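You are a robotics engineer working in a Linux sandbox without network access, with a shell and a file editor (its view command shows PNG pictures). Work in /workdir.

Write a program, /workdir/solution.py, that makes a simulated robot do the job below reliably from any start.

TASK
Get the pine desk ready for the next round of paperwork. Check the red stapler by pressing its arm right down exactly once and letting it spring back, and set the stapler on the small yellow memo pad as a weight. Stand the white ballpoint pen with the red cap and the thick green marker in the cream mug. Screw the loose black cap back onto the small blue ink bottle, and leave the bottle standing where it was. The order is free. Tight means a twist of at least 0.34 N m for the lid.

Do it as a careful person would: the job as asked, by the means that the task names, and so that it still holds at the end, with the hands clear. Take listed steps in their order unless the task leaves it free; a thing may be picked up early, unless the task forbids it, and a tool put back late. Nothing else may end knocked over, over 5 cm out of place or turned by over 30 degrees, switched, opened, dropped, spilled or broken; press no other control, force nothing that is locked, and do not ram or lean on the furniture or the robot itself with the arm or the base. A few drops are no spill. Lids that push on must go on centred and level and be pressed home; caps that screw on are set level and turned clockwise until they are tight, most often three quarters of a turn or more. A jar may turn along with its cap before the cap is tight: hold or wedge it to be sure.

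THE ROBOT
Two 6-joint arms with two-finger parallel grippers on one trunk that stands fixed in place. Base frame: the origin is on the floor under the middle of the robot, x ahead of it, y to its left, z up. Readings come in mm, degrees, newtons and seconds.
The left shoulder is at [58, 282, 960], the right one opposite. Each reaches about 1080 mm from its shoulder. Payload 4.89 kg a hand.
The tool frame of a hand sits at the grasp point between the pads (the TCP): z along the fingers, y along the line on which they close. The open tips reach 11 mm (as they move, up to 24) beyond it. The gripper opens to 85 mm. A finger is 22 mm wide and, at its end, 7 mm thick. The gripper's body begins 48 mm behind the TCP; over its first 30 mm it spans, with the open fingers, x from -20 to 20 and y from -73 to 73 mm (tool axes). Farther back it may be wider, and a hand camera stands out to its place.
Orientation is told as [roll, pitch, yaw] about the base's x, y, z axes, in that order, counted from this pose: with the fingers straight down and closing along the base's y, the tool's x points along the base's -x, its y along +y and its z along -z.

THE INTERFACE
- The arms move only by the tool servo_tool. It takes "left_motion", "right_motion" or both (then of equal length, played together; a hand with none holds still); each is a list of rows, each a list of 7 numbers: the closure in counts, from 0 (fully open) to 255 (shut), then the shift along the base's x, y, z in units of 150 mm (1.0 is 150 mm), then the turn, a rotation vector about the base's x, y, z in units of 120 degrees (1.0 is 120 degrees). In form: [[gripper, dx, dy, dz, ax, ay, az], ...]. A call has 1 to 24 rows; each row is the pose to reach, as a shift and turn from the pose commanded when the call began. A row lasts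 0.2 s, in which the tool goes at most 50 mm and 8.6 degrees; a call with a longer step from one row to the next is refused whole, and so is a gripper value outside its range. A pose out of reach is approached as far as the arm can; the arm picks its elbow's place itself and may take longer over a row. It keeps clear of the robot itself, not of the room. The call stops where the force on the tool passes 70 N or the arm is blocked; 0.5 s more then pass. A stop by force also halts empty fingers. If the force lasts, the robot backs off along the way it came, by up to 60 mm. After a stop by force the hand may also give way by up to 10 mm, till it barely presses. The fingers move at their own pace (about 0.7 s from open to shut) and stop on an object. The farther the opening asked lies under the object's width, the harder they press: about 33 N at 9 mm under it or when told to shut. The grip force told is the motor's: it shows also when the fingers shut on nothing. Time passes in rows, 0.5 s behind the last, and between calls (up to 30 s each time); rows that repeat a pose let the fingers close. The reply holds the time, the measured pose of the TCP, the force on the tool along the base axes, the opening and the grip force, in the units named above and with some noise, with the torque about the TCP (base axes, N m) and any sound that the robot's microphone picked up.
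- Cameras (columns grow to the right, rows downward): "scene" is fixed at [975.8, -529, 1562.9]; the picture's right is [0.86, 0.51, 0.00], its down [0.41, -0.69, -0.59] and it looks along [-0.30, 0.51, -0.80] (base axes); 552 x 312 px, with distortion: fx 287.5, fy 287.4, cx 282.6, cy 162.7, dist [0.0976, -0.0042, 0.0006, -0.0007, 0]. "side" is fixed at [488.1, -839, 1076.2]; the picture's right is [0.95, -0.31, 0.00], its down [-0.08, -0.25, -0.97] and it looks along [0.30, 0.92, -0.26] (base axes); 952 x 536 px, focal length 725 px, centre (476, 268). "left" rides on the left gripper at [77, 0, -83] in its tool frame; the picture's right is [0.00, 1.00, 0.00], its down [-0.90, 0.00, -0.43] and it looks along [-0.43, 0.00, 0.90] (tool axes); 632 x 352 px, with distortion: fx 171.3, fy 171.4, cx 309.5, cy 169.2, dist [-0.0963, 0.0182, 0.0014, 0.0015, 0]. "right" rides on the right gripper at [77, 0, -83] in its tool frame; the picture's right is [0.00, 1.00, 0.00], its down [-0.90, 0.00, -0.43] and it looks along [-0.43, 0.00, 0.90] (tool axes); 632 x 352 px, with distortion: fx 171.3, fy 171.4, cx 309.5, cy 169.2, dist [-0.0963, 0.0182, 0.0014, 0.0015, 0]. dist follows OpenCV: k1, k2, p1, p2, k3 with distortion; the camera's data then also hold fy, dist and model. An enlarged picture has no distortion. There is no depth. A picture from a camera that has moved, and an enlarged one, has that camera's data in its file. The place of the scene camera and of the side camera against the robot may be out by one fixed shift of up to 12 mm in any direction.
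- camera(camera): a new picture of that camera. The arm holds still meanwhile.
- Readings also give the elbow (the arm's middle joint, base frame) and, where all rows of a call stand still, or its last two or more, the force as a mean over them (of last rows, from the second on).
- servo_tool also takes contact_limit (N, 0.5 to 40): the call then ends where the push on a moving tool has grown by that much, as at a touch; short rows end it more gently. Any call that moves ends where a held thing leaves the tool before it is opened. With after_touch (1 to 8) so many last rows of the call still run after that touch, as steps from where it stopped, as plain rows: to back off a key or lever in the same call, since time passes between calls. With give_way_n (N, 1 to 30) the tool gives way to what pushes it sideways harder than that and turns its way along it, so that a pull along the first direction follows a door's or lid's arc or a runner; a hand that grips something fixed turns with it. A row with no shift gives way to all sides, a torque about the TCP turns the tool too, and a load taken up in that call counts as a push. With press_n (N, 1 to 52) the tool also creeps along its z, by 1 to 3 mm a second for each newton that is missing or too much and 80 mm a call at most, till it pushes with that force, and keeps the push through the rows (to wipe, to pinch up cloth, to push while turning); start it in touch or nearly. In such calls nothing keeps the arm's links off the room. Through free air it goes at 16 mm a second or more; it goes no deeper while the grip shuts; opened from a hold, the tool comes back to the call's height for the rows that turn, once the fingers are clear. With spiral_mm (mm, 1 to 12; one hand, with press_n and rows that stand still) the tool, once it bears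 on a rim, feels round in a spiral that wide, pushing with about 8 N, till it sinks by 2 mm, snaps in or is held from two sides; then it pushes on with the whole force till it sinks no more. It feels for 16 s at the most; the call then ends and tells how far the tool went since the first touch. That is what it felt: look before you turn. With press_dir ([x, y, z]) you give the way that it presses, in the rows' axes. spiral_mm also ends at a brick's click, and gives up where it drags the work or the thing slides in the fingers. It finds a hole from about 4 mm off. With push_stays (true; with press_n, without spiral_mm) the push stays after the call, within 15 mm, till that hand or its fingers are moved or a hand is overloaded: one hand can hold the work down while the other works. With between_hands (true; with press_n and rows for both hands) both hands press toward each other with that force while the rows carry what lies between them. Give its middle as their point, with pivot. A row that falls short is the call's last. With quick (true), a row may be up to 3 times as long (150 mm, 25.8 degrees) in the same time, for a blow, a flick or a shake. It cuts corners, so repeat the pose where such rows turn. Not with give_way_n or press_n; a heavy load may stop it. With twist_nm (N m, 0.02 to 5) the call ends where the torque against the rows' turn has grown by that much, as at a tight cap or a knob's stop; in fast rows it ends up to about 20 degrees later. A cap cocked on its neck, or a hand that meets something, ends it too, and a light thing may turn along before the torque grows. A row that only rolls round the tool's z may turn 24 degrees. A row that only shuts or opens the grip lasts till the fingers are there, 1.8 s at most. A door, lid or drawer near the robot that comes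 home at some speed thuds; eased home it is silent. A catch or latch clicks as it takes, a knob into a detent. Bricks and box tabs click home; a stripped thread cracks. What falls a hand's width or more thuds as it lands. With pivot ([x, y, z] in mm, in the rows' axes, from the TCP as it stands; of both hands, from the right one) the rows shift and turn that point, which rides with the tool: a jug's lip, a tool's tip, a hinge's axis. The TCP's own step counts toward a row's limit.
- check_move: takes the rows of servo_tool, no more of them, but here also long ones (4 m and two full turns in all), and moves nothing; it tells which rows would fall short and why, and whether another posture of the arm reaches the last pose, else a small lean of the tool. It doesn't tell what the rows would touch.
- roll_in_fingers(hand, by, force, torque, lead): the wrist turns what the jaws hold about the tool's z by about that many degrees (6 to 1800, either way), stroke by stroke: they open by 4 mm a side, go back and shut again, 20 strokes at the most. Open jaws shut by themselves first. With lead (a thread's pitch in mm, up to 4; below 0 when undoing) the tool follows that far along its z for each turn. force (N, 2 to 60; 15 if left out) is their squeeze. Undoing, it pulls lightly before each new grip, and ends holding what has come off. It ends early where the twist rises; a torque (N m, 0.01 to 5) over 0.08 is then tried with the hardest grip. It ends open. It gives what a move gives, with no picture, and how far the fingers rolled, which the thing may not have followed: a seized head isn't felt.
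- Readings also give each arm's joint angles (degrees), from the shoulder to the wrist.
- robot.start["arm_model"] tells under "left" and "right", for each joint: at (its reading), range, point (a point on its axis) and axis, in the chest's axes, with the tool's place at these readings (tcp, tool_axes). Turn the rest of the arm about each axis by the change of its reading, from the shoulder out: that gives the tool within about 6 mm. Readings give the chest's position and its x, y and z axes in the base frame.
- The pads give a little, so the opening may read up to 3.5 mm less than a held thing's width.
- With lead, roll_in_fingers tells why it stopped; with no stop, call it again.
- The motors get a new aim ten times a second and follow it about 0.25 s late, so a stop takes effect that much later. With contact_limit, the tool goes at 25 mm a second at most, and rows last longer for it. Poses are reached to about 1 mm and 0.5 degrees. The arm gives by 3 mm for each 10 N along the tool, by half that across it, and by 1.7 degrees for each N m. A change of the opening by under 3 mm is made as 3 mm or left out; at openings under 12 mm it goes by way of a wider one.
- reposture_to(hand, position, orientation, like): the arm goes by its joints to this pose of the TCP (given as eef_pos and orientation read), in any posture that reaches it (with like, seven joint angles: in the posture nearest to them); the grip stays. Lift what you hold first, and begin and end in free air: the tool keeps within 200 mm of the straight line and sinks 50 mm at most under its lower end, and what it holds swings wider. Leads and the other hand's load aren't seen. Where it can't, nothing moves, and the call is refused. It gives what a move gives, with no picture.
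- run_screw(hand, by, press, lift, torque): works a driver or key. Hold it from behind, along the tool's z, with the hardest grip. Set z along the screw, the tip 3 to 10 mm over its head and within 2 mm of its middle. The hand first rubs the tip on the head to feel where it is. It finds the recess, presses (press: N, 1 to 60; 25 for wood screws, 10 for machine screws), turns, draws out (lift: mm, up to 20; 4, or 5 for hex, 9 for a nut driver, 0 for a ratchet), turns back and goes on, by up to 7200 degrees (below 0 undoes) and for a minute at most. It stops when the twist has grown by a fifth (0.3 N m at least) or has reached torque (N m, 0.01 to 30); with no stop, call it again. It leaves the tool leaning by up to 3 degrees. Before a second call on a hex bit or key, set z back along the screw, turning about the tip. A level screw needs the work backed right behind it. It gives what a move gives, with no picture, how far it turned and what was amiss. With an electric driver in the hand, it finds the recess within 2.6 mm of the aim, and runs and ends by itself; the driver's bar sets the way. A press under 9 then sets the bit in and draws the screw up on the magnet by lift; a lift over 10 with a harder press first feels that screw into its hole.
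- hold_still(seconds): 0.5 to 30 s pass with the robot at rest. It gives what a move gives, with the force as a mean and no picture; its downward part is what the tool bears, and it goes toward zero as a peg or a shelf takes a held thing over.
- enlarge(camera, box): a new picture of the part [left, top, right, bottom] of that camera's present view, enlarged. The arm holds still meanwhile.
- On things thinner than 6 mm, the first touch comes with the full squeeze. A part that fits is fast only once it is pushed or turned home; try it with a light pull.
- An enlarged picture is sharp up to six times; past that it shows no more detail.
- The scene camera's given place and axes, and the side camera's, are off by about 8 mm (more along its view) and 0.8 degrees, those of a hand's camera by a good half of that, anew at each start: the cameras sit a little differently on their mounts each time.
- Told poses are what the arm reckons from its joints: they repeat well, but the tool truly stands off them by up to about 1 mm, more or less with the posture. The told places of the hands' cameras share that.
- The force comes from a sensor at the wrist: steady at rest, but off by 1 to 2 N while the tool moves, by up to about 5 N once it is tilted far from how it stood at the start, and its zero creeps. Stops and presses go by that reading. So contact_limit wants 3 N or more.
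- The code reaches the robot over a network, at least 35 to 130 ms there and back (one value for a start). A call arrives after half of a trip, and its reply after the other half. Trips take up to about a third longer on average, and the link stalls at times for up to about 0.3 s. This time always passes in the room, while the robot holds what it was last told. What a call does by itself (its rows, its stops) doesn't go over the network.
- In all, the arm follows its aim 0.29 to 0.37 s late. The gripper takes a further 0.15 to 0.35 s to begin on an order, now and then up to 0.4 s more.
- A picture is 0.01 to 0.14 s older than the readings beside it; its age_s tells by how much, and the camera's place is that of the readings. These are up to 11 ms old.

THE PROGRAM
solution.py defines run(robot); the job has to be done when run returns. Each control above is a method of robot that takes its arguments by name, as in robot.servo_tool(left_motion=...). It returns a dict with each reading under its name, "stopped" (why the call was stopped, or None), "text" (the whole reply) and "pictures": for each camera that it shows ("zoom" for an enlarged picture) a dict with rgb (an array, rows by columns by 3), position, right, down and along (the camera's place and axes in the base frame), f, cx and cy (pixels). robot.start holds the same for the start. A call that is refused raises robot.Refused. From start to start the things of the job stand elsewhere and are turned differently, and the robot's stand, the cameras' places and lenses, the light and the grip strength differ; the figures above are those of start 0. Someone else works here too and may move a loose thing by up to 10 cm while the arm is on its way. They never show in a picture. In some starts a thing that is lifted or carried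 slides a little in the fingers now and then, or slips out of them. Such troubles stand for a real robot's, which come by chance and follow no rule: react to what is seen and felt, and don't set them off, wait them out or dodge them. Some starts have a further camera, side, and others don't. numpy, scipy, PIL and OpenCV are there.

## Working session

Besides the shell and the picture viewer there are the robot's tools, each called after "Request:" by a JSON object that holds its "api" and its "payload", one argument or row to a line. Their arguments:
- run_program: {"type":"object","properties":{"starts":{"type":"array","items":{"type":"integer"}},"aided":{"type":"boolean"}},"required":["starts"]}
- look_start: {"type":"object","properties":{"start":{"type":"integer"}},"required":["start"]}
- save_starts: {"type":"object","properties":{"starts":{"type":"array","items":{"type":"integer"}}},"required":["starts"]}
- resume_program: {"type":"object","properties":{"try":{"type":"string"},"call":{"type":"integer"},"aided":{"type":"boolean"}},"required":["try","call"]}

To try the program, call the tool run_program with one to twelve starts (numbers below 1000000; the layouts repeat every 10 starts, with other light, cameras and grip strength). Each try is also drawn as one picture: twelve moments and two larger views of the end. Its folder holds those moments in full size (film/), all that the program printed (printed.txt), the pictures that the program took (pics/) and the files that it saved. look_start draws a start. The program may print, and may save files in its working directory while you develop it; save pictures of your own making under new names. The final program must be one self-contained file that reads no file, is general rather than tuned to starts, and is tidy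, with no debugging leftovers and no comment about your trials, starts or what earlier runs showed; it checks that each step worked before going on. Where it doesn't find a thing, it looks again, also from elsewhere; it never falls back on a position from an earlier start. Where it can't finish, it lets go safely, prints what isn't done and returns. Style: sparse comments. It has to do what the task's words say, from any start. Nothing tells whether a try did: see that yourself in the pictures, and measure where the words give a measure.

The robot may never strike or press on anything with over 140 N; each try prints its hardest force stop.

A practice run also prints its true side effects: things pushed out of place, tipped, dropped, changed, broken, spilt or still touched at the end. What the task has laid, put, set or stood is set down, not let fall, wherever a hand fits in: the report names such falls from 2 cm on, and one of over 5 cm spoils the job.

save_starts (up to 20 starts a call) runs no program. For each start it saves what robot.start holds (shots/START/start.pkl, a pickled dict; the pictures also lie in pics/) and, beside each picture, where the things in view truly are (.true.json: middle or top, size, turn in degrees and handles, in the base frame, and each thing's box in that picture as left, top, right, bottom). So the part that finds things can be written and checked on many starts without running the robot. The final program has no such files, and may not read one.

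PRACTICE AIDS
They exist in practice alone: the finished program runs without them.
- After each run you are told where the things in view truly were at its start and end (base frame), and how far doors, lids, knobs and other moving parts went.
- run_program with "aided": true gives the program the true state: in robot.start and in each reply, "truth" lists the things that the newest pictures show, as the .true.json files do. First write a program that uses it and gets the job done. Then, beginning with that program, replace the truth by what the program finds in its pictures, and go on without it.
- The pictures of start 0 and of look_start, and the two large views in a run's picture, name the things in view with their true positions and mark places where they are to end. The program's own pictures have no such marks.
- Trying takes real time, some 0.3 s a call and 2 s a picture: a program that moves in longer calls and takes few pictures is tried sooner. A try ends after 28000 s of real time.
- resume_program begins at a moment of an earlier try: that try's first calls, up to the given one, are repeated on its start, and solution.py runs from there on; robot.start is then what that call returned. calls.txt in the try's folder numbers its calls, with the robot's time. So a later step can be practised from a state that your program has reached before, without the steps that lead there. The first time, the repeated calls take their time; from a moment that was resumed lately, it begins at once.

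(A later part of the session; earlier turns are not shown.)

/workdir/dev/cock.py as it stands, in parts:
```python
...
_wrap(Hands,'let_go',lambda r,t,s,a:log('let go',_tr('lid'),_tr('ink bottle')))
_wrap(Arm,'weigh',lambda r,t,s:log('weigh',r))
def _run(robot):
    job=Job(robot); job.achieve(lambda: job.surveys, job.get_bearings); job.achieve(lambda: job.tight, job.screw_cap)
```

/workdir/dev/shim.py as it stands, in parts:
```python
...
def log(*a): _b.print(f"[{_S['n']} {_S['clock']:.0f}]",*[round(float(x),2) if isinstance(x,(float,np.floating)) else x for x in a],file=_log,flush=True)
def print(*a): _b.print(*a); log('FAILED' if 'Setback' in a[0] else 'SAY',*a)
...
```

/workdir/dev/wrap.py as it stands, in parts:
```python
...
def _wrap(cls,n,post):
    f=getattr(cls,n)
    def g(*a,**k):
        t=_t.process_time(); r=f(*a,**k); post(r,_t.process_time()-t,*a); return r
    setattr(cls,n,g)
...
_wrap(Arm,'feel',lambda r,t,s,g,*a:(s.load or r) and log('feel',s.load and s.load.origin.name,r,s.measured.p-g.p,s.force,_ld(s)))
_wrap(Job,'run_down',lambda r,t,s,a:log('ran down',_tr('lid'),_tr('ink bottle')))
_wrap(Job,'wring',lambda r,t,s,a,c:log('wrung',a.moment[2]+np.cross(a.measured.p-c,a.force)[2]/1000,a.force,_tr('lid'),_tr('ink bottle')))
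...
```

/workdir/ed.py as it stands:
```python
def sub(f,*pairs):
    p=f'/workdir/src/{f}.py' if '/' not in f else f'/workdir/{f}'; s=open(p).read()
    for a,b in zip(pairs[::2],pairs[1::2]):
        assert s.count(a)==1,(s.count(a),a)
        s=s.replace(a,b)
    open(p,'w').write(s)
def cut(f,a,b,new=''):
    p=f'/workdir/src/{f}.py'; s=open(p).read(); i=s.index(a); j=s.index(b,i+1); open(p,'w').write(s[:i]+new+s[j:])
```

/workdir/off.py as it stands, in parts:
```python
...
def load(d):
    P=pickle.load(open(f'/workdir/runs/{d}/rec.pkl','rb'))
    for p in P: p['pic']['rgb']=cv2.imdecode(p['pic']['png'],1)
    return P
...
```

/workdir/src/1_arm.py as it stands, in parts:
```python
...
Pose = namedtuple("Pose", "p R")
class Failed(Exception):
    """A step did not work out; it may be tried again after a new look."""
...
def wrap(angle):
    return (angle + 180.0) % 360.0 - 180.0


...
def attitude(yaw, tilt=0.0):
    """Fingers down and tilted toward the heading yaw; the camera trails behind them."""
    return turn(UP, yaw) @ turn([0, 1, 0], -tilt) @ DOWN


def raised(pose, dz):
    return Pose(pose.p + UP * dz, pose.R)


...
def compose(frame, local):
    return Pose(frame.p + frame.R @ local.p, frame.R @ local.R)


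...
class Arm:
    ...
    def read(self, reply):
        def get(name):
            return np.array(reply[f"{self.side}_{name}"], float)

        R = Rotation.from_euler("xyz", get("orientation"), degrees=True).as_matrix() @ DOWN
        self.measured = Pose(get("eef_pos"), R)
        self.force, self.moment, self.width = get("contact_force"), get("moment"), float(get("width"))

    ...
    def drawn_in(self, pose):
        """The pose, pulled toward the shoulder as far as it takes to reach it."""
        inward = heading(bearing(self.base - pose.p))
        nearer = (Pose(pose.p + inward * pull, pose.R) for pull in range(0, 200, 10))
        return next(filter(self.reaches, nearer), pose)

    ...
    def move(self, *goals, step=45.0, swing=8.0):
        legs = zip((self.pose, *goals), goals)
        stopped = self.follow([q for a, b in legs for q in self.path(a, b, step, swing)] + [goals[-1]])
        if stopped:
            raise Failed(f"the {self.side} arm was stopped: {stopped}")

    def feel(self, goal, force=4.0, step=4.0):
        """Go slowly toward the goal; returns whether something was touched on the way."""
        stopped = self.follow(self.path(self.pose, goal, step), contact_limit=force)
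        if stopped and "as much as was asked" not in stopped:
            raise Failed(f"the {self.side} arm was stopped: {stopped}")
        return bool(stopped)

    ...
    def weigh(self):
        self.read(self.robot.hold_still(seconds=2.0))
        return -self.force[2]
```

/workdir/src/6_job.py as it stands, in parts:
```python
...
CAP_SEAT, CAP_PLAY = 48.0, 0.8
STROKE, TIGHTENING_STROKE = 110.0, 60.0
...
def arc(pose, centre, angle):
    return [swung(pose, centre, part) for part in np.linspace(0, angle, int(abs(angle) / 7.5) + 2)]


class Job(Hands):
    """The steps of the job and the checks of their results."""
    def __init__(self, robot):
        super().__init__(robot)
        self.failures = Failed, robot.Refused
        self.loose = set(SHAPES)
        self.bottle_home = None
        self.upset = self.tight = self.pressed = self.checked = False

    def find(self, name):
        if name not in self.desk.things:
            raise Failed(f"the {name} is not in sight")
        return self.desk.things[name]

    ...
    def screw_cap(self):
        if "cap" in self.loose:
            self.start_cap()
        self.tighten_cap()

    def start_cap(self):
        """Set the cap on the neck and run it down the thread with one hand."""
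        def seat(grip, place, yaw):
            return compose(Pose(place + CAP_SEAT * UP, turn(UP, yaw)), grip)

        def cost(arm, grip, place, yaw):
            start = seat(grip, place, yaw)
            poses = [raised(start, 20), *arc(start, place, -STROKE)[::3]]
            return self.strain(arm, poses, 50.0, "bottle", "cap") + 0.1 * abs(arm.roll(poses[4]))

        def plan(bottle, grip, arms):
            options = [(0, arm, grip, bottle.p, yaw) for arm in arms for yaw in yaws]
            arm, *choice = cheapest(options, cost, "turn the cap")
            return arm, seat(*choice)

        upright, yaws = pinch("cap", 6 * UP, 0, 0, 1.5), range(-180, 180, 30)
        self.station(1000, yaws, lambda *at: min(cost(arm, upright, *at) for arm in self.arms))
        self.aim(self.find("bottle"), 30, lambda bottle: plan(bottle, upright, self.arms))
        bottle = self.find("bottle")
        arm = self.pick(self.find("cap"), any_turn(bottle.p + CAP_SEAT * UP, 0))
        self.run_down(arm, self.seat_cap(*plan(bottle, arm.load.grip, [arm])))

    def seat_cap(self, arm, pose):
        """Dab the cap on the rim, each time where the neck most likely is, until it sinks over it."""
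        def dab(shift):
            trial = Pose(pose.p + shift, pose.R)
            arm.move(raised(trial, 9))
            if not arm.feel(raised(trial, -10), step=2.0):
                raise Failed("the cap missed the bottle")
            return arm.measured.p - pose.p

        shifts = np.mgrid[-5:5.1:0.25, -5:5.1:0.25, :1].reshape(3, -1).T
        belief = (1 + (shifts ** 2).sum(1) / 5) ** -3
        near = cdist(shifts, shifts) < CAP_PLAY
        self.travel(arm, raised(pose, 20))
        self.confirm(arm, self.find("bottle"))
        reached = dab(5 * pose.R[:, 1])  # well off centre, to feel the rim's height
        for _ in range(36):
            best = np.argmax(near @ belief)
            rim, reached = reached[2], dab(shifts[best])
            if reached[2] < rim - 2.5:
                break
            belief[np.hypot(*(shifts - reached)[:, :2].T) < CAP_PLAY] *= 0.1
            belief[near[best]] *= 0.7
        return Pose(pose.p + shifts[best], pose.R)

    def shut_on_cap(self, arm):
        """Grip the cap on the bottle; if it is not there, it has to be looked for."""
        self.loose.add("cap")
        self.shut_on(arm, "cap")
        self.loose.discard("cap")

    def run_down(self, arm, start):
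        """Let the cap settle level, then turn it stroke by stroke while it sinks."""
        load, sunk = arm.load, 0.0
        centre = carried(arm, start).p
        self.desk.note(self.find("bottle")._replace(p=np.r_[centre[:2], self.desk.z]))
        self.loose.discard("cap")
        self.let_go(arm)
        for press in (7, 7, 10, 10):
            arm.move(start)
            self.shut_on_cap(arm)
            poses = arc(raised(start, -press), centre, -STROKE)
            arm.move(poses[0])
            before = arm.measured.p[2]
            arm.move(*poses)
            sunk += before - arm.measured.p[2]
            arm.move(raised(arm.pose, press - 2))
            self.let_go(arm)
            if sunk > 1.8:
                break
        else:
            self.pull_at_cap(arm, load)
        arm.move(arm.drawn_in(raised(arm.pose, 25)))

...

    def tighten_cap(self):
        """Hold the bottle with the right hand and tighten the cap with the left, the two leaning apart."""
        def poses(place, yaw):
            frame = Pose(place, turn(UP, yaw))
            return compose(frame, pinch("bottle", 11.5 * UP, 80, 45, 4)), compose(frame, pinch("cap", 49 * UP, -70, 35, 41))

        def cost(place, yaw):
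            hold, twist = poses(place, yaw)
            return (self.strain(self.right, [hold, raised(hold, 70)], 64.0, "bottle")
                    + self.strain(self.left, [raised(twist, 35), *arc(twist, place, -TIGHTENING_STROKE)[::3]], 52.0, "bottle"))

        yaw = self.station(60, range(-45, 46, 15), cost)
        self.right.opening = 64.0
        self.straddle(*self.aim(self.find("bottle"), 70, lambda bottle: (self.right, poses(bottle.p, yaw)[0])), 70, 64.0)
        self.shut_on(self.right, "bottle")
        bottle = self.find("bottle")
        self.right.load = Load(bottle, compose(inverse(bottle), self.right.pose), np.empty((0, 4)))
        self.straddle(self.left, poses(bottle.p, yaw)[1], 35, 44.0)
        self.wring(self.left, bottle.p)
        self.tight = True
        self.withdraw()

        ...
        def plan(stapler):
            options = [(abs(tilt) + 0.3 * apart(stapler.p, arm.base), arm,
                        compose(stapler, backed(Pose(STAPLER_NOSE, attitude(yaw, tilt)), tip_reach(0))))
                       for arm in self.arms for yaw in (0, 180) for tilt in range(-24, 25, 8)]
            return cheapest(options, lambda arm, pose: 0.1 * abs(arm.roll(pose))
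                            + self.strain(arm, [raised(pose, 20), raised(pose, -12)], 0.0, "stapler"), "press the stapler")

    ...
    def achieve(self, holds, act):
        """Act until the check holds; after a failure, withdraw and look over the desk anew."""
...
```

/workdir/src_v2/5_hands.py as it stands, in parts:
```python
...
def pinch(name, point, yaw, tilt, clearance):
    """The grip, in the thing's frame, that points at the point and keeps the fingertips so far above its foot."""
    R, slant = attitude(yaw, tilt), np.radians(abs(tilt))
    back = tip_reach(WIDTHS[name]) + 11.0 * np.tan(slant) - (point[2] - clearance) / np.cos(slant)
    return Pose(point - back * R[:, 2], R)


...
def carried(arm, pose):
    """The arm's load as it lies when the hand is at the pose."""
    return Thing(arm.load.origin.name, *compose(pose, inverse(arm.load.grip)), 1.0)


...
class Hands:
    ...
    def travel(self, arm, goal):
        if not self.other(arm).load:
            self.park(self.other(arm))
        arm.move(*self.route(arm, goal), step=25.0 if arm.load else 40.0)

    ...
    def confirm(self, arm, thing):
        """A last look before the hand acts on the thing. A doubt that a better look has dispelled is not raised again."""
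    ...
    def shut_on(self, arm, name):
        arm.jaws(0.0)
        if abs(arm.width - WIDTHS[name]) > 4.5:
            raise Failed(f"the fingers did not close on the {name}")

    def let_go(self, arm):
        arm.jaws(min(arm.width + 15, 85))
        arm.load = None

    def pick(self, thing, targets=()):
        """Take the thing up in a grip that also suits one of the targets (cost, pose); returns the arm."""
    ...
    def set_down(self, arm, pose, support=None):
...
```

```bash
cd /workdir && python3 - <<'E'
from ed import sub, cut
cut('6_job',"    def seat_cap(self","    def tighten_cap(self",'''    def seat_cap(self, arm, pose):
        """Dab the cap on the rim, each time where the neck most likely is, until it sinks over it."""
        def dab(shift):
            trial = Pose(pose.p + shift, pose.R)
            arm.move(raised(trial, 9))
            if not arm.feel(raised(trial, -10), step=2.0):
                raise Failed("the cap missed the bottle")
            return arm.measured.p - pose.p

        shifts = np.mgrid[-5:5.1:0.25, -5:5.1:0.25, :1].reshape(3, -1).T
        belief = (1 + (shifts ** 2).sum(1) / 5) ** -3
        near = cdist(shifts, shifts) < CAP_PLAY
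        reached = dab(5 * pose.R[:, 1])  # well off centre, to feel the rim's height
        for _ in range(36):
            best = np.argmax(near @ belief)
            rim, reached = reached[2], dab(shifts[best])
            if reached[2] < rim - 2.5:
                return
            belief[np.hypot(*(shifts - reached)[:, :2].T) < CAP_PLAY] *= 0.1
            belief[near[best]] *= 0.7
        dab(0)

    def catch_thread(self, arm, tare):
        """Press and turn the cap. It is let go only if it then bears the bottle's weight."""
        centre = carried(arm, arm.pose).p
        arm.move(*arc(raised(arm.pose, -7), centre, -STROKE))
        arm.move(raised(arm.pose, 9), step=3.0)
        if arm.weigh() - tare < 0.8:
            raise Failed("the cap did not catch the thread")
        arm.move(raised(arm.pose, -5), step=2.0)
        self.let_go(arm)
        self.loose.discard("cap")
        arm.move(arm.drawn_in(raised(arm.pose, 25)))

''')
sub('6_job','''        if "cap" in self.loose:
            self.start_cap()
''','''        if "cap" in self.desk.things or not self.capped:
            self.start_cap()
''',
'''        """Set the cap on the neck and run it down the thread with one hand."""''','''        """Set the cap on the neck and start it on the thread with one hand."""''',
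'''        self.run_down(arm, self.seat_cap(*plan(bottle, arm.load.grip, [arm])))
''','''        _, pose = plan(bottle, arm.load.grip, [arm])
        self.travel(arm, raised(pose, 20))
        tare = arm.weigh()
        self.confirm(arm, bottle)
        self.capped = True
        self.seat_cap(arm, pose)
        self.catch_thread(arm, tare)
''',
'''            self.shut_on_cap(arm)
''','''            try:
                self.shut_on(arm, "cap")
            except Failed:
                self.capped = False
                self.loose.add("cap")
                raise
''',
"self.upset = self.tight =","self.upset = self.capped = self.tight =")
sub('dev/wrap.py',"_wrap(Job,'run_down',lambda r,t,s,a:","_wrap(Arm,'weigh',lambda r,t,s:log('weigh',r))\n_wrap(Job,'catch_thread',lambda r,t,s,*a:")
E
sed -i 's/; done$/; done | head -${4:-70}/' ev; cat ev; ./mk
```

```text
#!/bin/bash
for d in $(ls -dtr /workdir/runs/$1*); do echo "== $(basename $d)"; grep -E "${2:-EVENT|FAILED|!}" $d/log.txt | sed -E "s/'//g; s/\.0\b//g; s/ +/ /g; s/foot_top_z/z/g; s/centre/c/g" | cut -c1-${3:-260}; done | head -${4:-70}
```

```bash
cd /workdir && python3 - <<'E'
from ed import sub, cut
sub('6_job','''            try:
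                self.shut_on(arm, "cap")
            except Failed:
                self.capped = False
                self.loose.add("cap")
                raise
''','''            self.capped = False
            self.shut_on(arm, "cap")
            self.capped = True
''',
'''        upright, yaws = pinch("cap"''','''        self.loose.add("cap")
        cap = self.find("cap")
        upright, yaws = pinch("cap"''',
'''self.pick(self.find("cap"), any_turn''','''self.pick(cap, any_turn''')
E
./mk; cat > chk.py <<'E'
"""Summarise runs from rec/log: ./chk.py 025"""
import sys,glob,re,ast,math
for d in sorted(glob.glob(f'/workdir/runs/{sys.argv[1]}*')):
    t=open(d+'/log.txt').read()
    g=lambda r:re.findall(r,t)
    print(d[-8:],'dabs',len(g('feel cap')),'weigh',g(r'weigh (\S+)'),'wrung',g(r'wrung (\S+)'),'grips',len(g('shut cap')),'press',max([float(x) for x in g(r'force \w \[.*?\] \[.* (\S+?) *\]')] or [0]),g(r'Setback: (.{0,44})')[:4],g(r'SAY (Not.*)'))
E
```

```text
(no output)
```

Request:
{"api": "run_program", "payload": {
  "starts": [23,25,30,31,32,33],
  "aided": true
}}

```text
start 23: the program ran to its end; ended at 384 s after 224 calls; force stops 0; side effects: none; picture: runs/025_start23/film.png
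truly, at the start (base frame, mm): stapler arm middle [882.0, -78.0, 783.0], turned to -0.0 degrees (shut 0.0, open 7.0); stapler middle [888.0, -79.0, 764.0], turned -97.0 degrees; memo pad middle [928.0, 87.0, 751.0], turned -97.0 degrees; ballpoint pen middle [766.0, -175.0, 751.0], turned 83.0 degrees; mug top [806.0, -271.0, 754.0], turned -97.0 degrees; marker middle [815.0, -573.0, 754.0], turned 9.0 degrees; ink bottle middle [834.0, 265.0, 773.0], turned -176.0 degrees; mug middle [803.0, -289.0, 794.0], turned -97.0 degrees; lid middle [794.0, 63.0, 752.0], turned -97.0 degrees
truly, at the end (base frame, mm): stapler arm middle [920.0, 83.0, 791.0], turned to -0.0 degrees (shut 0.0, open 7.0); stapler middle [925.0, 85.0, 772.0], turned -66.0 degrees; memo pad middle [928.0, 87.0, 751.0], turned -97.0 degrees; ballpoint pen middle [820.0, -285.0, 818.0], turned -2.0 degrees; mug top [805.0, -271.0, 754.0], turned -97.0 degrees; marker middle [816.0, -269.0, 816.0], turned -41.0 degrees; ink bottle middle [835.0, 263.0, 773.0], turned 178.0 degrees; mug middle [803.0, -289.0, 794.0], turned -97.0 degrees; lid middle [835.0, 263.0, 798.0], turned 82.0 degrees
truly, parts that move: stapler arm turns from 0 (shut) to 7 (open) degrees: -0 at the start, -0 to 7.3 on the way, -0 at the end; blue phone stand back rest turns from 10 (shut) to 84 (open) degrees: 27 at the start, 27 to 27 on the way, 27 at the end; mouse left button slides from 0 (shut) to 2 (open) mm: -0 at the start, -0 to -0 on the way, -0 at the end; mouse right button slides from 0 (shut) to 2 (open) mm: -0 at the start, -0 to -0 on the way, -0 at the end; memo holder jaw turns from 0 (shut) to 25 (open) degrees: -0 at the start, -0 to -0 on the way, -0 at the end; answering machine page key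 slides from 0 (shut) to 2 (open) mm: -0 at the start, -0 to -0 on the way, -0 at the end; keyboard number pad zero key slides from 0 (shut) to 3 (open) mm: -0 at the start, -0 to -0 on the way, -0 at the end; keyboard right key slides from 0 (shut) to 3 (open) mm: -0 at the start, -0 to -0 on the way, -0 at the end
Setback: the right arm was stopped: stopped in row 5 (right hand): the held thing left the tool; the commanded pose is now the measured one
The desk is ready.

start 25: the program ran to its end; ended at 342 s after 204 calls; force stops 0; side effects: none; picture: runs/025_start25/film.png
truly, at the start (base frame, mm): stapler arm middle [848.0, 122.0, 779.0], turned to -0.0 degrees (shut 0.0, open 7.0); stapler middle [854.0, 123.0, 759.0], turned -85.0 degrees; memo pad middle [859.0, 294.0, 746.0], turned -85.0 degrees; ballpoint pen middle [754.0, 5.0, 747.0], turned 95.0 degrees; mug top [812.0, -82.0, 749.0], turned -85.0 degrees; marker middle [940.0, -311.0, 750.0], turned 173.0 degrees; ink bottle middle [723.0, 398.0, 769.0], turned -110.0 degrees; mug middle [813.0, -99.0, 790.0], turned -85.0 degrees; lid middle [733.0, 243.0, 748.0], turned -85.0 degrees
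truly, at the end (base frame, mm): stapler arm middle [860.0, 286.0, 787.0], turned to -0.0 degrees (shut 0.0, open 7.0); stapler middle [860.0, 293.0, 767.0], turned 5.0 degrees; memo pad middle [859.0, 294.0, 746.0], turned -85.0 degrees; ballpoint pen middle [824.0, -91.0, 810.0], turned 11.0 degrees; mug top [812.0, -82.0, 749.0], turned -85.0 degrees; marker middle [821.0, -78.0, 811.0], turned -82.0 degrees; ink bottle middle [722.0, 397.0, 769.0], turned -112.0 degrees; lid middle [722.0, 397.0, 793.0], turned 99.0 degrees
truly, parts that move: stapler arm turns from 0 (shut) to 7 (open) degrees: -0 at the start, -0 to 7.3 on the way, -0 at the end; pine desk right first drawer slides from 0 (shut) to 400 (open) mm: 0 at the start, 0 to 0 on the way, 0 at the end; mouse right button slides from 0 (shut) to 2 (open) mm: -0 at the start, -0 to -0 on the way, -0 at the end; mouse left button slides from 0 (shut) to 2 (open) mm: -0 at the start, -0 to -0 on the way, -0 at the end; memo holder jaw turns from 0 (shut) to 25 (open) degrees: -0 at the start, -0 to -0 on the way, -0 at the end; blue phone stand back rest turns from 10 (shut) to 84 (open) degrees: 27 at the start, 27 to 27 on the way, 27 at the end; keyboard number pad zero key slides from 0 (shut) to 3 (open) mm: -0 at the start, -0 to -0 on the way, -0 at the end; keyboard right key slides from 0 (shut) to 3 (open) mm: -0 at the start, -0 to -0 on the way, -0 at the end
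The desk is ready.

start 30: the program ran to its end; ended at 315 s after 185 calls; force stops 0; side effects: none; picture: runs/025_start30/film.png
truly, at the start (base frame, mm): stapler arm middle [843.0, -35.0, 786.0], turned to -0.0 degrees (shut 0.0, open 7.0); stapler middle [849.0, -35.0, 766.0], turned -92.0 degrees; memo pad middle [874.0, 134.0, 753.0], turned -92.0 degrees; ballpoint pen middle [736.0, -140.0, 754.0], turned 88.0 degrees; mug top [783.0, -233.0, 756.0], turned -92.0 degrees; marker middle [777.0, -373.0, 756.0], turned 96.0 degrees; ink bottle middle [748.0, 312.0, 776.0], turned -30.0 degrees; lid middle [743.0, 98.0, 755.0], turned -92.0 degrees; mug middle [782.0, -251.0, 797.0], turned -92.0 degrees
truly, at the end (base frame, mm): stapler arm middle [873.0, 129.0, 794.0], turned to -0.0 degrees (shut 0.0, open 7.0); stapler middle [874.0, 135.0, 774.0], turned -2.0 degrees; memo pad middle [874.0, 135.0, 753.0], turned -92.0 degrees; ballpoint pen middle [770.0, -245.0, 818.0], turned -86.0 degrees; mug top [783.0, -233.0, 756.0], turned -92.0 degrees; marker middle [794.0, -240.0, 819.0], turned 95.0 degrees; ink bottle middle [749.0, 313.0, 776.0], turned -37.0 degrees; lid middle [749.0, 313.0, 800.0], turned 90.0 degrees; mug middle [782.0, -251.0, 797.0], turned -92.0 degrees; tape dispenser middle [790.0, 601.0, 781.0], turned 178.0 degrees
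truly, parts that move: stapler arm turns from 0 (shut) to 7 (open) degrees: -0 at the start, -0 to 7.3 on the way, -0 at the end; blue phone stand back rest turns from 10 (shut) to 84 (open) degrees: 27 at the start, 27 to 27 on the way, 27 at the end; mouse left button slides from 0 (shut) to 2 (open) mm: -0 at the start, -0 to -0 on the way, -0 at the end; mouse right button slides from 0 (shut) to 2 (open) mm: -0 at the start, -0 to -0 on the way, -0 at the end; answering machine page key slides from 0 (shut) to 2 (open) mm: -0 at the start, -0 to -0 on the way, -0 at the end; keyboard number pad zero key slides from 0 (shut) to 3 (open) mm: -0 at the start, -0 to -0 on the way, -0 at the end; keyboard number pad three key slides from 0 (shut) to 3 (open) mm: -0 at the start, -0 to -0 on the way, -0 at the end; keyboard number pad two key slides from 0 (shut) to 3 (open) mm: -0 at the start, -0 to -0 on the way, -0 at the end
The desk is ready.

start 31: the program ran to its end; ended at 475 s after 263 calls; force stops 0; side effects: none; picture: runs/025_start31/film.png
truly, at the start (base frame, mm): stapler arm middle [856.0, -113.0, 788.0], turned to -0.0 degrees (shut 0.0, open 7.0); stapler middle [862.0, -113.0, 769.0], turned -97.0 degrees; memo pad middle [902.0, 53.0, 756.0], turned -97.0 degrees; ballpoint pen middle [740.0, -209.0, 757.0], turned 83.0 degrees; mug top [779.0, -305.0, 759.0], turned -97.0 degrees; marker middle [841.0, -496.0, 759.0], turned 117.0 degrees; ink bottle middle [935.0, 262.0, 778.0], turned -4.0 degrees; mug middle [777.0, -323.0, 799.0], turned -97.0 degrees; lid middle [768.0, 29.0, 757.0], turned -97.0 degrees; blue phone stand back rest middle [962.0, -412.0, 802.0], turned to 27.0 degrees (shut 10.0, open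 84.0)
truly, at the end (base frame, mm): stapler arm middle [901.0, 48.0, 796.0], turned to -0.0 degrees (shut 0.0, open 7.0); stapler middle [901.0, 54.0, 777.0], turned -6.0 degrees; memo pad middle [902.0, 53.0, 756.0], turned -97.0 degrees; ballpoint pen middle [794.0, -320.0, 823.0], turned -34.0 degrees; mug top [779.0, -305.0, 759.0], turned -97.0 degrees; marker middle [789.0, -303.0, 821.0], turned -91.0 degrees; ink bottle middle [935.0, 265.0, 778.0], turned 36.0 degrees; mug middle [777.0, -323.0, 799.0], turned -97.0 degrees
truly, parts that move: stapler arm turns from 0 (shut) to 7 (open) degrees: -0 at the start, -0 to 7.3 on the way, -0 at the end; blue phone stand back rest turns from 10 (shut) to 84 (open) degrees: 27 at the start, 27 to 27 on the way, 27 at the end; mouse left button slides from 0 (shut) to 2 (open) mm: -0 at the start, -0 to -0 on the way, -0 at the end; mouse right button slides from 0 (shut) to 2 (open) mm: -0 at the start, -0 to -0 on the way, -0 at the end; memo holder jaw turns from 0 (shut) to 25 (open) degrees: -0 at the start, -0 to -0 on the way, -0 at the end; answering machine page key slides from 0 (shut) to 2 (open) mm: -0 at the start, -0 to -0 on the way, -0 at the end; keyboard number pad zero key slides from 0 (shut) to 3 (open) mm: -0 at the start, -0 to -0 on the way, -0 at the end; keyboard right key slides from 0 (shut) to 3 (open) mm: -0 at the start, -0 to -0 on the way, -0 at the end
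Setback: the cap did not catch the thread
Setback: the cap is no longer where it was seen
The desk is ready.

start 32: the program ran to its end; ended at 421 s after 246 calls; force stops 0; side effects: none; picture: runs/025_start32/film.png
truly, at the start (base frame, mm): stapler arm middle [905.0, -22.0, 780.0], turned to -0.0 degrees (shut 0.0, open 7.0); stapler middle [911.0, -22.0, 760.0], turned -93.0 degrees; memo pad middle [941.0, 146.0, 747.0], turned -93.0 degrees; ballpoint pen middle [795.0, -125.0, 748.0], turned 87.0 degrees; mug top [840.0, -219.0, 750.0], turned -93.0 degrees; marker middle [817.0, -610.0, 750.0], turned 70.0 degrees; ink bottle middle [898.0, 385.0, 770.0], turned -133.0 degrees; mug middle [839.0, -236.0, 791.0], turned -93.0 degrees; lid middle [809.0, 114.0, 749.0], turned -93.0 degrees
truly, at the end (base frame, mm): stapler arm middle [938.0, 140.0, 788.0], turned to -0.0 degrees (shut 0.0, open 7.0); stapler middle [941.0, 146.0, 768.0], turned -34.0 degrees; memo pad middle [941.0, 146.0, 747.0], turned -93.0 degrees; ballpoint pen middle [850.0, -207.0, 811.0], turned 23.0 degrees; mug top [840.0, -219.0, 750.0], turned -93.0 degrees; marker middle [856.0, -219.0, 817.0], turned -65.0 degrees; ink bottle middle [898.0, 385.0, 770.0], turned -135.0 degrees; mug middle [839.0, -236.0, 791.0], turned -93.0 degrees; lid middle [898.0, 385.0, 794.0], turned 66.0 degrees
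truly, parts that move: stapler arm turns from 0 (shut) to 7 (open) degrees: -0 at the start, -0 to 7.3 on the way, -0 at the end; blue phone stand back rest turns from 10 (shut) to 84 (open) degrees: 27 at the start, 27 to 27 on the way, 27 at the end; mouse left button slides from 0 (shut) to 2 (open) mm: -0 at the start, -0 to -0 on the way, -0 at the end; mouse right button slides from 0 (shut) to 2 (open) mm: -0 at the start, -0 to -0 on the way, -0 at the end; keyboard number pad zero key slides from 0 (shut) to 3 (open) mm: -0 at the start, -0 to -0 on the way, -0 at the end; keyboard number pad three key slides from 0 (shut) to 3 (open) mm: -0 at the start, -0 to -0 on the way, -0 at the end; keyboard number pad two key slides from 0 (shut) to 3 (open) mm: -0 at the start, -0 to -0 on the way, -0 at the end; keyboard right key slides from 0 (shut) to 3 (open) mm: -0 at the start, -0 to -0 on the way, -0 at the end
Setback: the right arm was stopped: stopped in row 13 (right hand): the held thing left the tool; the commanded pose is now the measured one
The desk is ready.

start 33: the program ran to its end; ended at 332 s after 195 calls; force stops 0; side effects: none; picture: runs/025_start33/film.png
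truly, at the start (base frame, mm): stapler arm middle [882.0, -78.0, 782.0], turned to -0.0 degrees (shut 0.0, open 7.0); stapler middle [888.0, -79.0, 763.0], turned -97.0 degrees; memo pad middle [928.0, 87.0, 750.0], turned -97.0 degrees; ballpoint pen middle [766.0, -174.0, 750.0], turned 83.0 degrees; mug top [806.0, -271.0, 753.0], turned -97.0 degrees; marker middle [815.0, -573.0, 753.0], turned 9.0 degrees; ink bottle middle [834.0, 265.0, 772.0], turned -176.0 degrees; mug middle [803.0, -289.0, 793.0], turned -97.0 degrees; lid middle [794.0, 63.0, 751.0], turned -97.0 degrees
truly, at the end (base frame, mm): stapler arm middle [927.0, 92.0, 790.0], turned to -0.0 degrees (shut 0.0, open 7.0); stapler middle [927.0, 86.0, 771.0], turned 173.0 degrees; memo pad middle [928.0, 87.0, 750.0], turned -97.0 degrees; ballpoint pen middle [823.0, -285.0, 818.0], turned 16.0 degrees; mug top [806.0, -271.0, 753.0], turned -97.0 degrees; marker middle [816.0, -268.0, 815.0], turned 91.0 degrees; ink bottle middle [834.0, 260.0, 772.0], turned 155.0 degrees; mug middle [803.0, -289.0, 793.0], turned -97.0 degrees; lid middle [834.0, 260.0, 797.0], turned 61.0 degrees
truly, parts that move: stapler arm turns from 0 (shut) to 7 (open) degrees: -0 at the start, -0 to 7.3 on the way, -0 at the end; blue phone stand back rest turns from 10 (shut) to 84 (open) degrees: 27 at the start, 27 to 27 on the way, 27 at the end; mouse left button slides from 0 (shut) to 2 (open) mm: -0 at the start, -0 to -0 on the way, -0 at the end; mouse right button slides from 0 (shut) to 2 (open) mm: -0 at the start, -0 to -0 on the way, -0 at the end; memo holder jaw turns from 0 (shut) to 25 (open) degrees: -0 at the start, -0 to -0 on the way, -0 at the end; answering machine page key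 slides from 0 (shut) to 2 (open) mm: -0 at the start, -0 to -0 on the way, -0 at the end; keyboard number pad zero key slides from 0 (shut) to 3 (open) mm: -0 at the start, -0 to -0 on the way, -0 at the end; keyboard right key slides from 0 (shut) to 3 (open) mm: -0 at the start, -0 to -0 on the way, -0 at the end
The desk is ready.
```

```bash
cd /workdir && python3 chk.py 025; ./ev 025 "EVENT" 130 30
```

```text
_start23 dabs 2 weigh ['-0.4', '1.2'] wrung ['0.66'] grips 4 press 44.6 ['the right arm was stopped: stopped in row 5 '] []
_start25 dabs 2 weigh ['0.1', '1.6'] wrung ['0.56'] grips 4 press 32.8 [] []
_start30 dabs 2 weigh ['-0.8', '1.5'] wrung ['0.43'] grips 4 press 33.4 [] []
_start31 dabs 3 weigh ['0.4', '0.9'] wrung ['0.55'] grips 4 press 43.3 ['the cap did not catch the thread', 'the cap is no longer where it was seen'] []
_start32 dabs 2 weigh ['-0.5', '1.2'] wrung ['0.54'] grips 4 press 47.8 ['the right arm was stopped: stopped in row 13'] []
_start33 dabs 2 weigh ['-0.3', '1.6'] wrung ['0.37'] grips 5 press 36.7 [] []
== 025_start30
== 025_start33
[84 160] EVENT slide ink bottle [ 1.7 0.5 -1.4] tilt 1 z [746, 799] w 43.6 down [ 0.7 -0. 0.7]
[169 296] EVENT slide ballpoint pen [-1.8 0.3 0.3] tilt 158 z [861, 992] w 10.3 down [0.8 0. 0.6]
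== 025_start25
[143 244] EVENT slide stapler [ 0.2 -0.6 2.9] tilt 1 z [766, 802] w 28 down [0. 0. 1.]
== 025_start23
[144 257] EVENT slide marker [-42.8 17.2 116.7] tilt 120 z [743, 765] w 0 down [-0.3 -0. 1. ]
== 025_start32
[55 107] EVENT slide ink bottle [-0.2 0.1 2.9] tilt 0 z [760, 813] w 42.4 down [ 0. -0. 1.]
[166 293] EVENT slide marker [ 16.4 2.8 137.5] tilt 60 z [740, 761] w 0 down [ 0.3 -0.1 0.9]
[202 354] EVENT slide marker [-1.7 -2.1 3.1] tilt 72 z [853, 990] w 14.4 down [ 0.8 -0. 0.6]
== 025_start31
[35 74] EVENT slide lid [-0.2 0.2 -2.1] tilt 0 z [823, 834] w 29.6 down [-0. 0. 1.]
[47 99] EVENT moved ink bottle [935, 262, 796] [-167. -234. -17.] yaw 49 tilt 0 last seen 46
[47 99] EVENT slide lid [ 0.5 -0.6 -2.3] tilt 0 z [799, 810] w 29.6 down [0. 0. 1.]
[48 101] EVENT slide lid [ 1. -0.4 -4.4] tilt 0 z [799, 811] w 29.6 down [0. 0. 1.]
[201 369] EVENT slide stapler [1.1 0.9 3.1] tilt 1 z [775, 812] w 28 down [0.5 0. 0.8]
```

```bash
cd /workdir && for d in runs/019* runs/020* runs/021* runs/025*; do echo -n "$(basename $d) dz=$(grep -m1 -oE "cap \[[^]]*\]" $d/log.txt | awk '{print $NF}') "; grep -E "shut marker|slide marker|left the tool.*\]$" $d/log.txt | head -3 | sed -E "s/^\[[0-9 ]+\] //; s/shut marker . \[[^]]*\] //; s/ \[[-0-9. ]*\] \([0-9.]+, / g/; s/EVENT slide marker//; s/tilt.* w /w/; s/ down.*//; s/ *! servo_tool..stopped in//; s/\(right hand.*/OUT/; s/ +/ /g" | tr '\n' '|'; echo; done; awk -F'[][ ]' '$2>=37 && $2<=46' runs/025_start31/log.txt | cut -c1-150
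```

```text
019_start15 dz=-0.1] y-97 t-30 16.3 g24.4)|
019_start16 dz=0.8] y-215 t-0 16.4 g24.6)| [0.1 0.1 2.7] w16.4|y-217 t-30 16.4 g24.8)|
019_start17 dz=1.3] y50 t-15 16.4 g32.3)|
019_start18 dz=0.7] y-12 t-15 16.4 g42.0)|
019_start19 dz=-0.2] y-19 t-15 16.5 g30.3)|
020_start16 dz=1.1] y-216 t-0 16.4 g24.3)|
020_start17 dz=1.5] y50 t-15 16.4 g32.0)| ! servo_tool ['stopped in row 8 OUT|y31 t-15 16.4 g31.8)|
020_start18 dz=0.6] y-13 t-15 16.4 g42.2)|
021_start20 dz=0.1] y6 t-15 16.3 g37.5)| [-1. 2.1 3.2] w14.8|
021_start21 dz=0.9] y-153 t-15 16.3 g27.3)| [ 2. 1.2 -0.8] w16.3|
021_start22 dz=] y-21 t-15 16.4 g31.1)|
021_start23 dz=0.1] y-81 t-15 16.5 g34.7)|
021_start24 dz=0.4] y72 t-15 16.5 g34.0)|
021_start25 dz=0.5] y-96 t-30 16.4 g37.8)|
021_start26 dz=1.3] y-215 t-0 16.5 g33.9)|
021_start27 dz=0.1] y50 t-15 16.4 g32.1)|
021_start28 dz=-0.1] y-9 t-15 16.3 g43.1)| [-1.3 -1.3 2.8] w14.7|
021_start29 dz=0.6] y-19 t-15 16.4 g29.9)|
025_start23 dz=0.1] y-81 t-15 16.5 g34.6)| [-42.8 17.2 116.7] w0.0| ! servo_tool ['stopped in row 5 OUT|
025_start25 dz=0.6] y-97 t-30 16.4 g38.3)|
025_start30 dz=] y6 t-15 16.4 g38.9)|
025_start31 dz=-0.7] y-153 t-15 16.3 g34.8)|
025_start32 dz=] y-20 t-15 16.3 g31.6)| [ 16.4 2.8 137.5] w0.0| ! servo_tool ['stopped in row 13 OUT|
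025_start33 dz=-0.4] y-81 t-15 16.3 g28.7)|
[37 76] stays bottle 0.85 0.0
[39 80] feel cap True [-0.2  0.8 13.6] [0.  0.5 0.8] {'centre': [932.0, 267.0, 812.0], 'yaw': -39.0, 'tilt': 0, 'foot_top_z': [806.0, 817.0]}
[41 83] feel cap True [-0.3 -0.5  7.7] [0.7 0.4 0.9] {'centre': [934.0, 262.0, 806.0], 'yaw': -39.0, 'tilt': 0, 'foot_top_z': [800.0, 812.0]}
[44 91] weigh 0.9
[44 91] FAILED Setback: the cap did not catch the thread
[46 94] route l [935 262 839] y-80 t-0 ['[925 264 926] y-80 t-0', '[768  29 926] y-30 t-0', '[768  29 796] y-30 t-0'] cpu0.4
```

```bash
cd /workdir && cat > dev/wave.py <<'E'
def _run(robot):
    job=Job(robot); job.achieve(lambda: job.surveys, job.get_bearings)
    for name in ['pen','marker']*9:
        done=[]
        def act():
            mug=job.find('mug'); arm=job.pick(job.find(name))
            job.travel(arm,Pose(mug.p+[14,0,238],attitude(0,53))); log('WAVED',name,arm.width)
            job.set_down(arm,compose(arm.load.origin,arm.load.grip)); done.append(1)
        job.achieve(lambda: done, act)
E
./mk dev/wave.py
```

```text
(no output)
```

Request:
{"api": "run_program", "payload": {
  "starts": [23,32,17],
  "aided": true
}}

```text
start 23: the program ran to its end; ended at 695 s after 352 calls; force stops 0; side effects: none; picture: runs/026_start23/film.png
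truly, at the start (base frame, mm): stapler arm middle [882.0, -78.0, 783.0], turned to -0.0 degrees (shut 0.0, open 7.0); stapler middle [888.0, -79.0, 764.0], turned -97.0 degrees; memo pad middle [928.0, 87.0, 751.0], turned -97.0 degrees; ballpoint pen middle [766.0, -175.0, 751.0], turned 83.0 degrees; mug top [806.0, -271.0, 754.0], turned -97.0 degrees; marker middle [815.0, -573.0, 754.0], turned 9.0 degrees; ink bottle middle [834.0, 265.0, 773.0], turned -176.0 degrees; mug middle [803.0, -289.0, 794.0], turned -97.0 degrees; lid middle [794.0, 63.0, 752.0], turned -97.0 degrees
truly, at the end (base frame, mm): stapler arm middle [882.0, -78.0, 783.0], turned to -0.0 degrees (shut 0.0, open 7.0); stapler middle [888.0, -79.0, 764.0], turned -97.0 degrees; memo pad middle [928.0, 87.0, 751.0], turned -97.0 degrees; ballpoint pen middle [765.0, -152.0, 751.0], turned -9.0 degrees; mug top [806.0, -271.0, 754.0], turned -97.0 degrees; marker middle [886.0, -557.0, 754.0], turned -155.0 degrees; ink bottle middle [834.0, 265.0, 773.0], turned -176.0 degrees; mouse pad middle [1002.0, -525.0, 749.0], turned -97.0 degrees; mouse middle [1012.0, -527.0, 768.0], turned -72.0 degrees; mouse left button middle [1035.0, -507.0, 777.0], slid to -0.0 (shut 0.0, open 2.0); pine desk right first drawer middle [886.0, -567.0, 636.0], slid to 0.0 (shut 0.0, open 400.0); blue phone stand back rest middle [989.0, -378.0, 797.0], turned to 27.0 degrees (shut 10.0, open 84.0); mouse right button middle [1042.0, -528.0, 777.0], slid to -0.0 (shut 0.0, open 2.0); blue phone stand middle [989.0, -378.0, 754.0], turned -112.0 degrees; address book middle [971.0, -703.0, 753.0], turned -92.0 degrees; mug middle [803.0, -289.0, 794.0], turned -97.0 degrees
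truly, parts that move: stapler arm turns from 0 (shut) to 7 (open) degrees: -0 at the start, -0 to -0 on the way, -0 at the end; blue phone stand back rest turns from 10 (shut) to 84 (open) degrees: 27 at the start, 27 to 27 on the way, 27 at the end; mouse left button slides from 0 (shut) to 2 (open) mm: -0 at the start, -0 to -0 on the way, -0 at the end; mouse right button slides from 0 (shut) to 2 (open) mm: -0 at the start, -0 to -0 on the way, -0 at the end; memo holder jaw turns from 0 (shut) to 25 (open) degrees: -0 at the start, -0 to -0 on the way, -0 at the end; answering machine page key slides from 0 (shut) to 2 (open) mm: -0 at the start, -0 to -0 on the way, -0 at the end; keyboard number pad zero key slides from 0 (shut) to 3 (open) mm: -0 at the start, -0 to -0 on the way, -0 at the end; keyboard right key slides from 0 (shut) to 3 (open) mm: -0 at the start, -0 to -0 on the way, -0 at the end
Setback: the right arm was stopped: stopped in row 19 (right hand): the held thing left the tool; the commanded pose is now the measured one
Setback: the right arm was stopped: stopped in row 5 (right hand): the held thing left the tool; the commanded pose is now the measured one
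Setback: the right arm was stopped: stopped in row 7 (right hand): the held thing left the tool; the commanded pose is now the measured one

start 32: the program ran to its end; ended at 898 s after 445 calls; force stops 0; side effects: none; picture: runs/026_start32/film.png
truly, at the start (base frame, mm): stapler arm middle [905.0, -22.0, 780.0], turned to -0.0 degrees (shut 0.0, open 7.0); stapler middle [911.0, -22.0, 760.0], turned -93.0 degrees; memo pad middle [941.0, 146.0, 747.0], turned -93.0 degrees; ballpoint pen middle [795.0, -125.0, 748.0], turned 87.0 degrees; mug top [840.0, -219.0, 750.0], turned -93.0 degrees; marker middle [817.0, -610.0, 750.0], turned 70.0 degrees; ink bottle middle [898.0, 385.0, 770.0], turned -133.0 degrees; mug middle [839.0, -236.0, 791.0], turned -93.0 degrees; lid middle [809.0, 114.0, 749.0], turned -93.0 degrees
truly, at the end (base frame, mm): stapler arm middle [905.0, -22.0, 780.0], turned to -0.0 degrees (shut 0.0, open 7.0); stapler middle [911.0, -22.0, 760.0], turned -93.0 degrees; memo pad middle [941.0, 146.0, 747.0], turned -93.0 degrees; ballpoint pen middle [774.0, -215.0, 748.0], turned -7.0 degrees; mug top [846.0, -214.0, 750.0], turned -88.0 degrees; marker middle [869.0, -345.0, 750.0], turned 79.0 degrees; ink bottle middle [898.0, 385.0, 770.0], turned -133.0 degrees; blue phone stand back rest middle [1029.0, -315.0, 793.0], turned to 27.0 degrees (shut 10.0, open 84.0); blue phone stand middle [1029.0, -315.0, 750.0], turned -108.0 degrees; mug middle [847.0, -232.0, 791.0], turned -88.0 degrees; mouse pad middle [1051.0, -461.0, 745.0], turned -93.0 degrees; mouse middle [1061.0, -462.0, 764.0], turned -68.0 degrees; mouse left button middle [1083.0, -441.0, 774.0], slid to -0.0 (shut 0.0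, open 2.0); mouse right button middle [1091.0, -462.0, 774.0], slid to -0.0 (shut 0.0, open 2.0); memory stick middle [815.0, -432.0, 628.0], turned -93.0 degrees; answering machine page key middle [1128.0, -335.0, 778.0], slid to -0.0 (shut 0.0, open 2.0)
truly, parts that move: stapler arm turns from 0 (shut) to 7 (open) degrees: -0 at the start, -0 to -0 on the way, -0 at the end; blue phone stand back rest turns from 10 (shut) to 84 (open) degrees: 27 at the start, 27 to 27 on the way, 27 at the end; mouse left button slides from 0 (shut) to 2 (open) mm: -0 at the start, -0 to -0 on the way, -0 at the end; mouse right button slides from 0 (shut) to 2 (open) mm: -0 at the start, -0 to -0 on the way, -0 at the end; keyboard number pad zero key slides from 0 (shut) to 3 (open) mm: -0 at the start, -0 to -0 on the way, -0 at the end; keyboard number pad three key slides from 0 (shut) to 3 (open) mm: -0 at the start, -0 to -0 on the way, -0 at the end; keyboard number pad two key slides from 0 (shut) to 3 (open) mm: -0 at the start, -0 to -0 on the way, -0 at the end; keyboard right key slides from 0 (shut) to 3 (open) mm: -0 at the start, -0 to -0 on the way, -0 at the end
Setback: the right arm was stopped: stopped in row 4 (right hand): the held thing left the tool; the commanded pose is now the measured one
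Setback: the pen is no longer under the hand
Setback: the right arm was stopped: stopped in row 5 (right hand): the held thing left the tool; the commanded pose is now the measured one
Setback: the right arm was stopped: stopped in row 19 (right hand): the held thing left the tool; the commanded pose is now the measured one
Setback: the right arm was stopped: stopped in row 22 (right hand): the held thing left the tool; the commanded pose is now the measured one
Setback: the right arm was stopped: stopped in row 15 (right hand): the held thing left the tool; the commanded pose is now the measured one

start 17: the program ran to its end; ended at 660 s after 344 calls; force stops 0; side effects: none; picture: runs/026_start17/film.png
truly, at the start (base frame, mm): stapler arm middle [848.0, -38.0, 784.0], turned to -0.0 degrees (shut 0.0, open 7.0); stapler middle [854.0, -38.0, 764.0], turned -92.0 degrees; memo pad middle [881.0, 131.0, 751.0], turned -92.0 degrees; ballpoint pen middle [740.0, -143.0, 752.0], turned 88.0 degrees; mug top [786.0, -236.0, 754.0], turned -92.0 degrees; marker middle [750.0, -602.0, 754.0], turned -40.0 degrees; ink bottle middle [749.0, 379.0, 774.0], turned 104.0 degrees; mug middle [785.0, -254.0, 795.0], turned -92.0 degrees; lid middle [749.0, 96.0, 753.0], turned -92.0 degrees; blue phone stand back rest middle [977.0, -328.0, 797.0], turned to 27.0 degrees (shut 10.0, open 84.0); blue phone stand middle [977.0, -328.0, 754.0], turned -107.0 degrees
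truly, at the end (base frame, mm): stapler arm middle [848.0, -38.0, 784.0], turned to -0.0 degrees (shut 0.0, open 7.0); stapler middle [854.0, -38.0, 764.0], turned -92.0 degrees; memo pad middle [881.0, 131.0, 751.0], turned -92.0 degrees; ballpoint pen middle [742.0, -132.0, 752.0], turned -5.0 degrees; mug top [786.0, -236.0, 754.0], turned -92.0 degrees; marker middle [811.0, -475.0, 754.0], turned -45.0 degrees; ink bottle middle [749.0, 379.0, 774.0], turned 104.0 degrees; blue phone stand back rest middle [977.0, -328.0, 797.0], turned to 27.0 degrees (shut 10.0, open 84.0); mouse pad middle [1002.0, -474.0, 749.0], turned -92.0 degrees; blue phone stand middle [977.0, -328.0, 754.0], turned -107.0 degrees; mouse middle [1011.0, -475.0, 768.0], turned -67.0 degrees; mouse left button middle [1033.0, -454.0, 778.0], slid to -0.0 (shut 0.0, open 2.0); pine desk right first drawer middle [889.0, -525.0, 637.0], slid to 0.0 (shut 0.0, open 400.0); mug middle [785.0, -254.0, 795.0], turned -92.0 degrees; mouse right button middle [1042.0, -474.0, 778.0], slid to -0.0 (shut 0.0, open 2.0); answering machine page key middle [1077.0, -347.0, 782.0], slid to -0.0 (shut 0.0, open 2.0)
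truly, parts that move: stapler arm turns from 0 (shut) to 7 (open) degrees: -0 at the start, -0 to -0 on the way, -0 at the end; blue phone stand back rest turns from 10 (shut) to 84 (open) degrees: 27 at the start, 27 to 27 on the way, 27 at the end; mouse left button slides from 0 (shut) to 2 (open) mm: -0 at the start, -0 to -0 on the way, -0 at the end; mouse right button slides from 0 (shut) to 2 (open) mm: -0 at the start, -0 to -0 on the way, -0 at the end; memo holder jaw turns from 0 (shut) to 25 (open) degrees: -0 at the start, -0 to -0 on the way, -0 at the end; keyboard number pad zero key slides from 0 (shut) to 3 (open) mm: -0 at the start, -0 to -0 on the way, -0 at the end; keyboard number pad three key slides from 0 (shut) to 3 (open) mm: -0 at the start, -0 to -0 on the way, -0 at the end; keyboard number pad two key slides from 0 (shut) to 3 (open) mm: -0 at the start, -0 to -0 on the way, -0 at the end
Setback: the right arm was stopped: stopped in row 8 (right hand): the held thing left the tool; the commanded pose is now the measured one
Setback: the right arm was stopped: stopped in row 7 (right hand): the held thing left the tool; the commanded pose is now the measured one
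Setback: the right arm was stopped: stopped in row 4 (right hand): the held thing left the tool; the commanded pose is now the measured one
```

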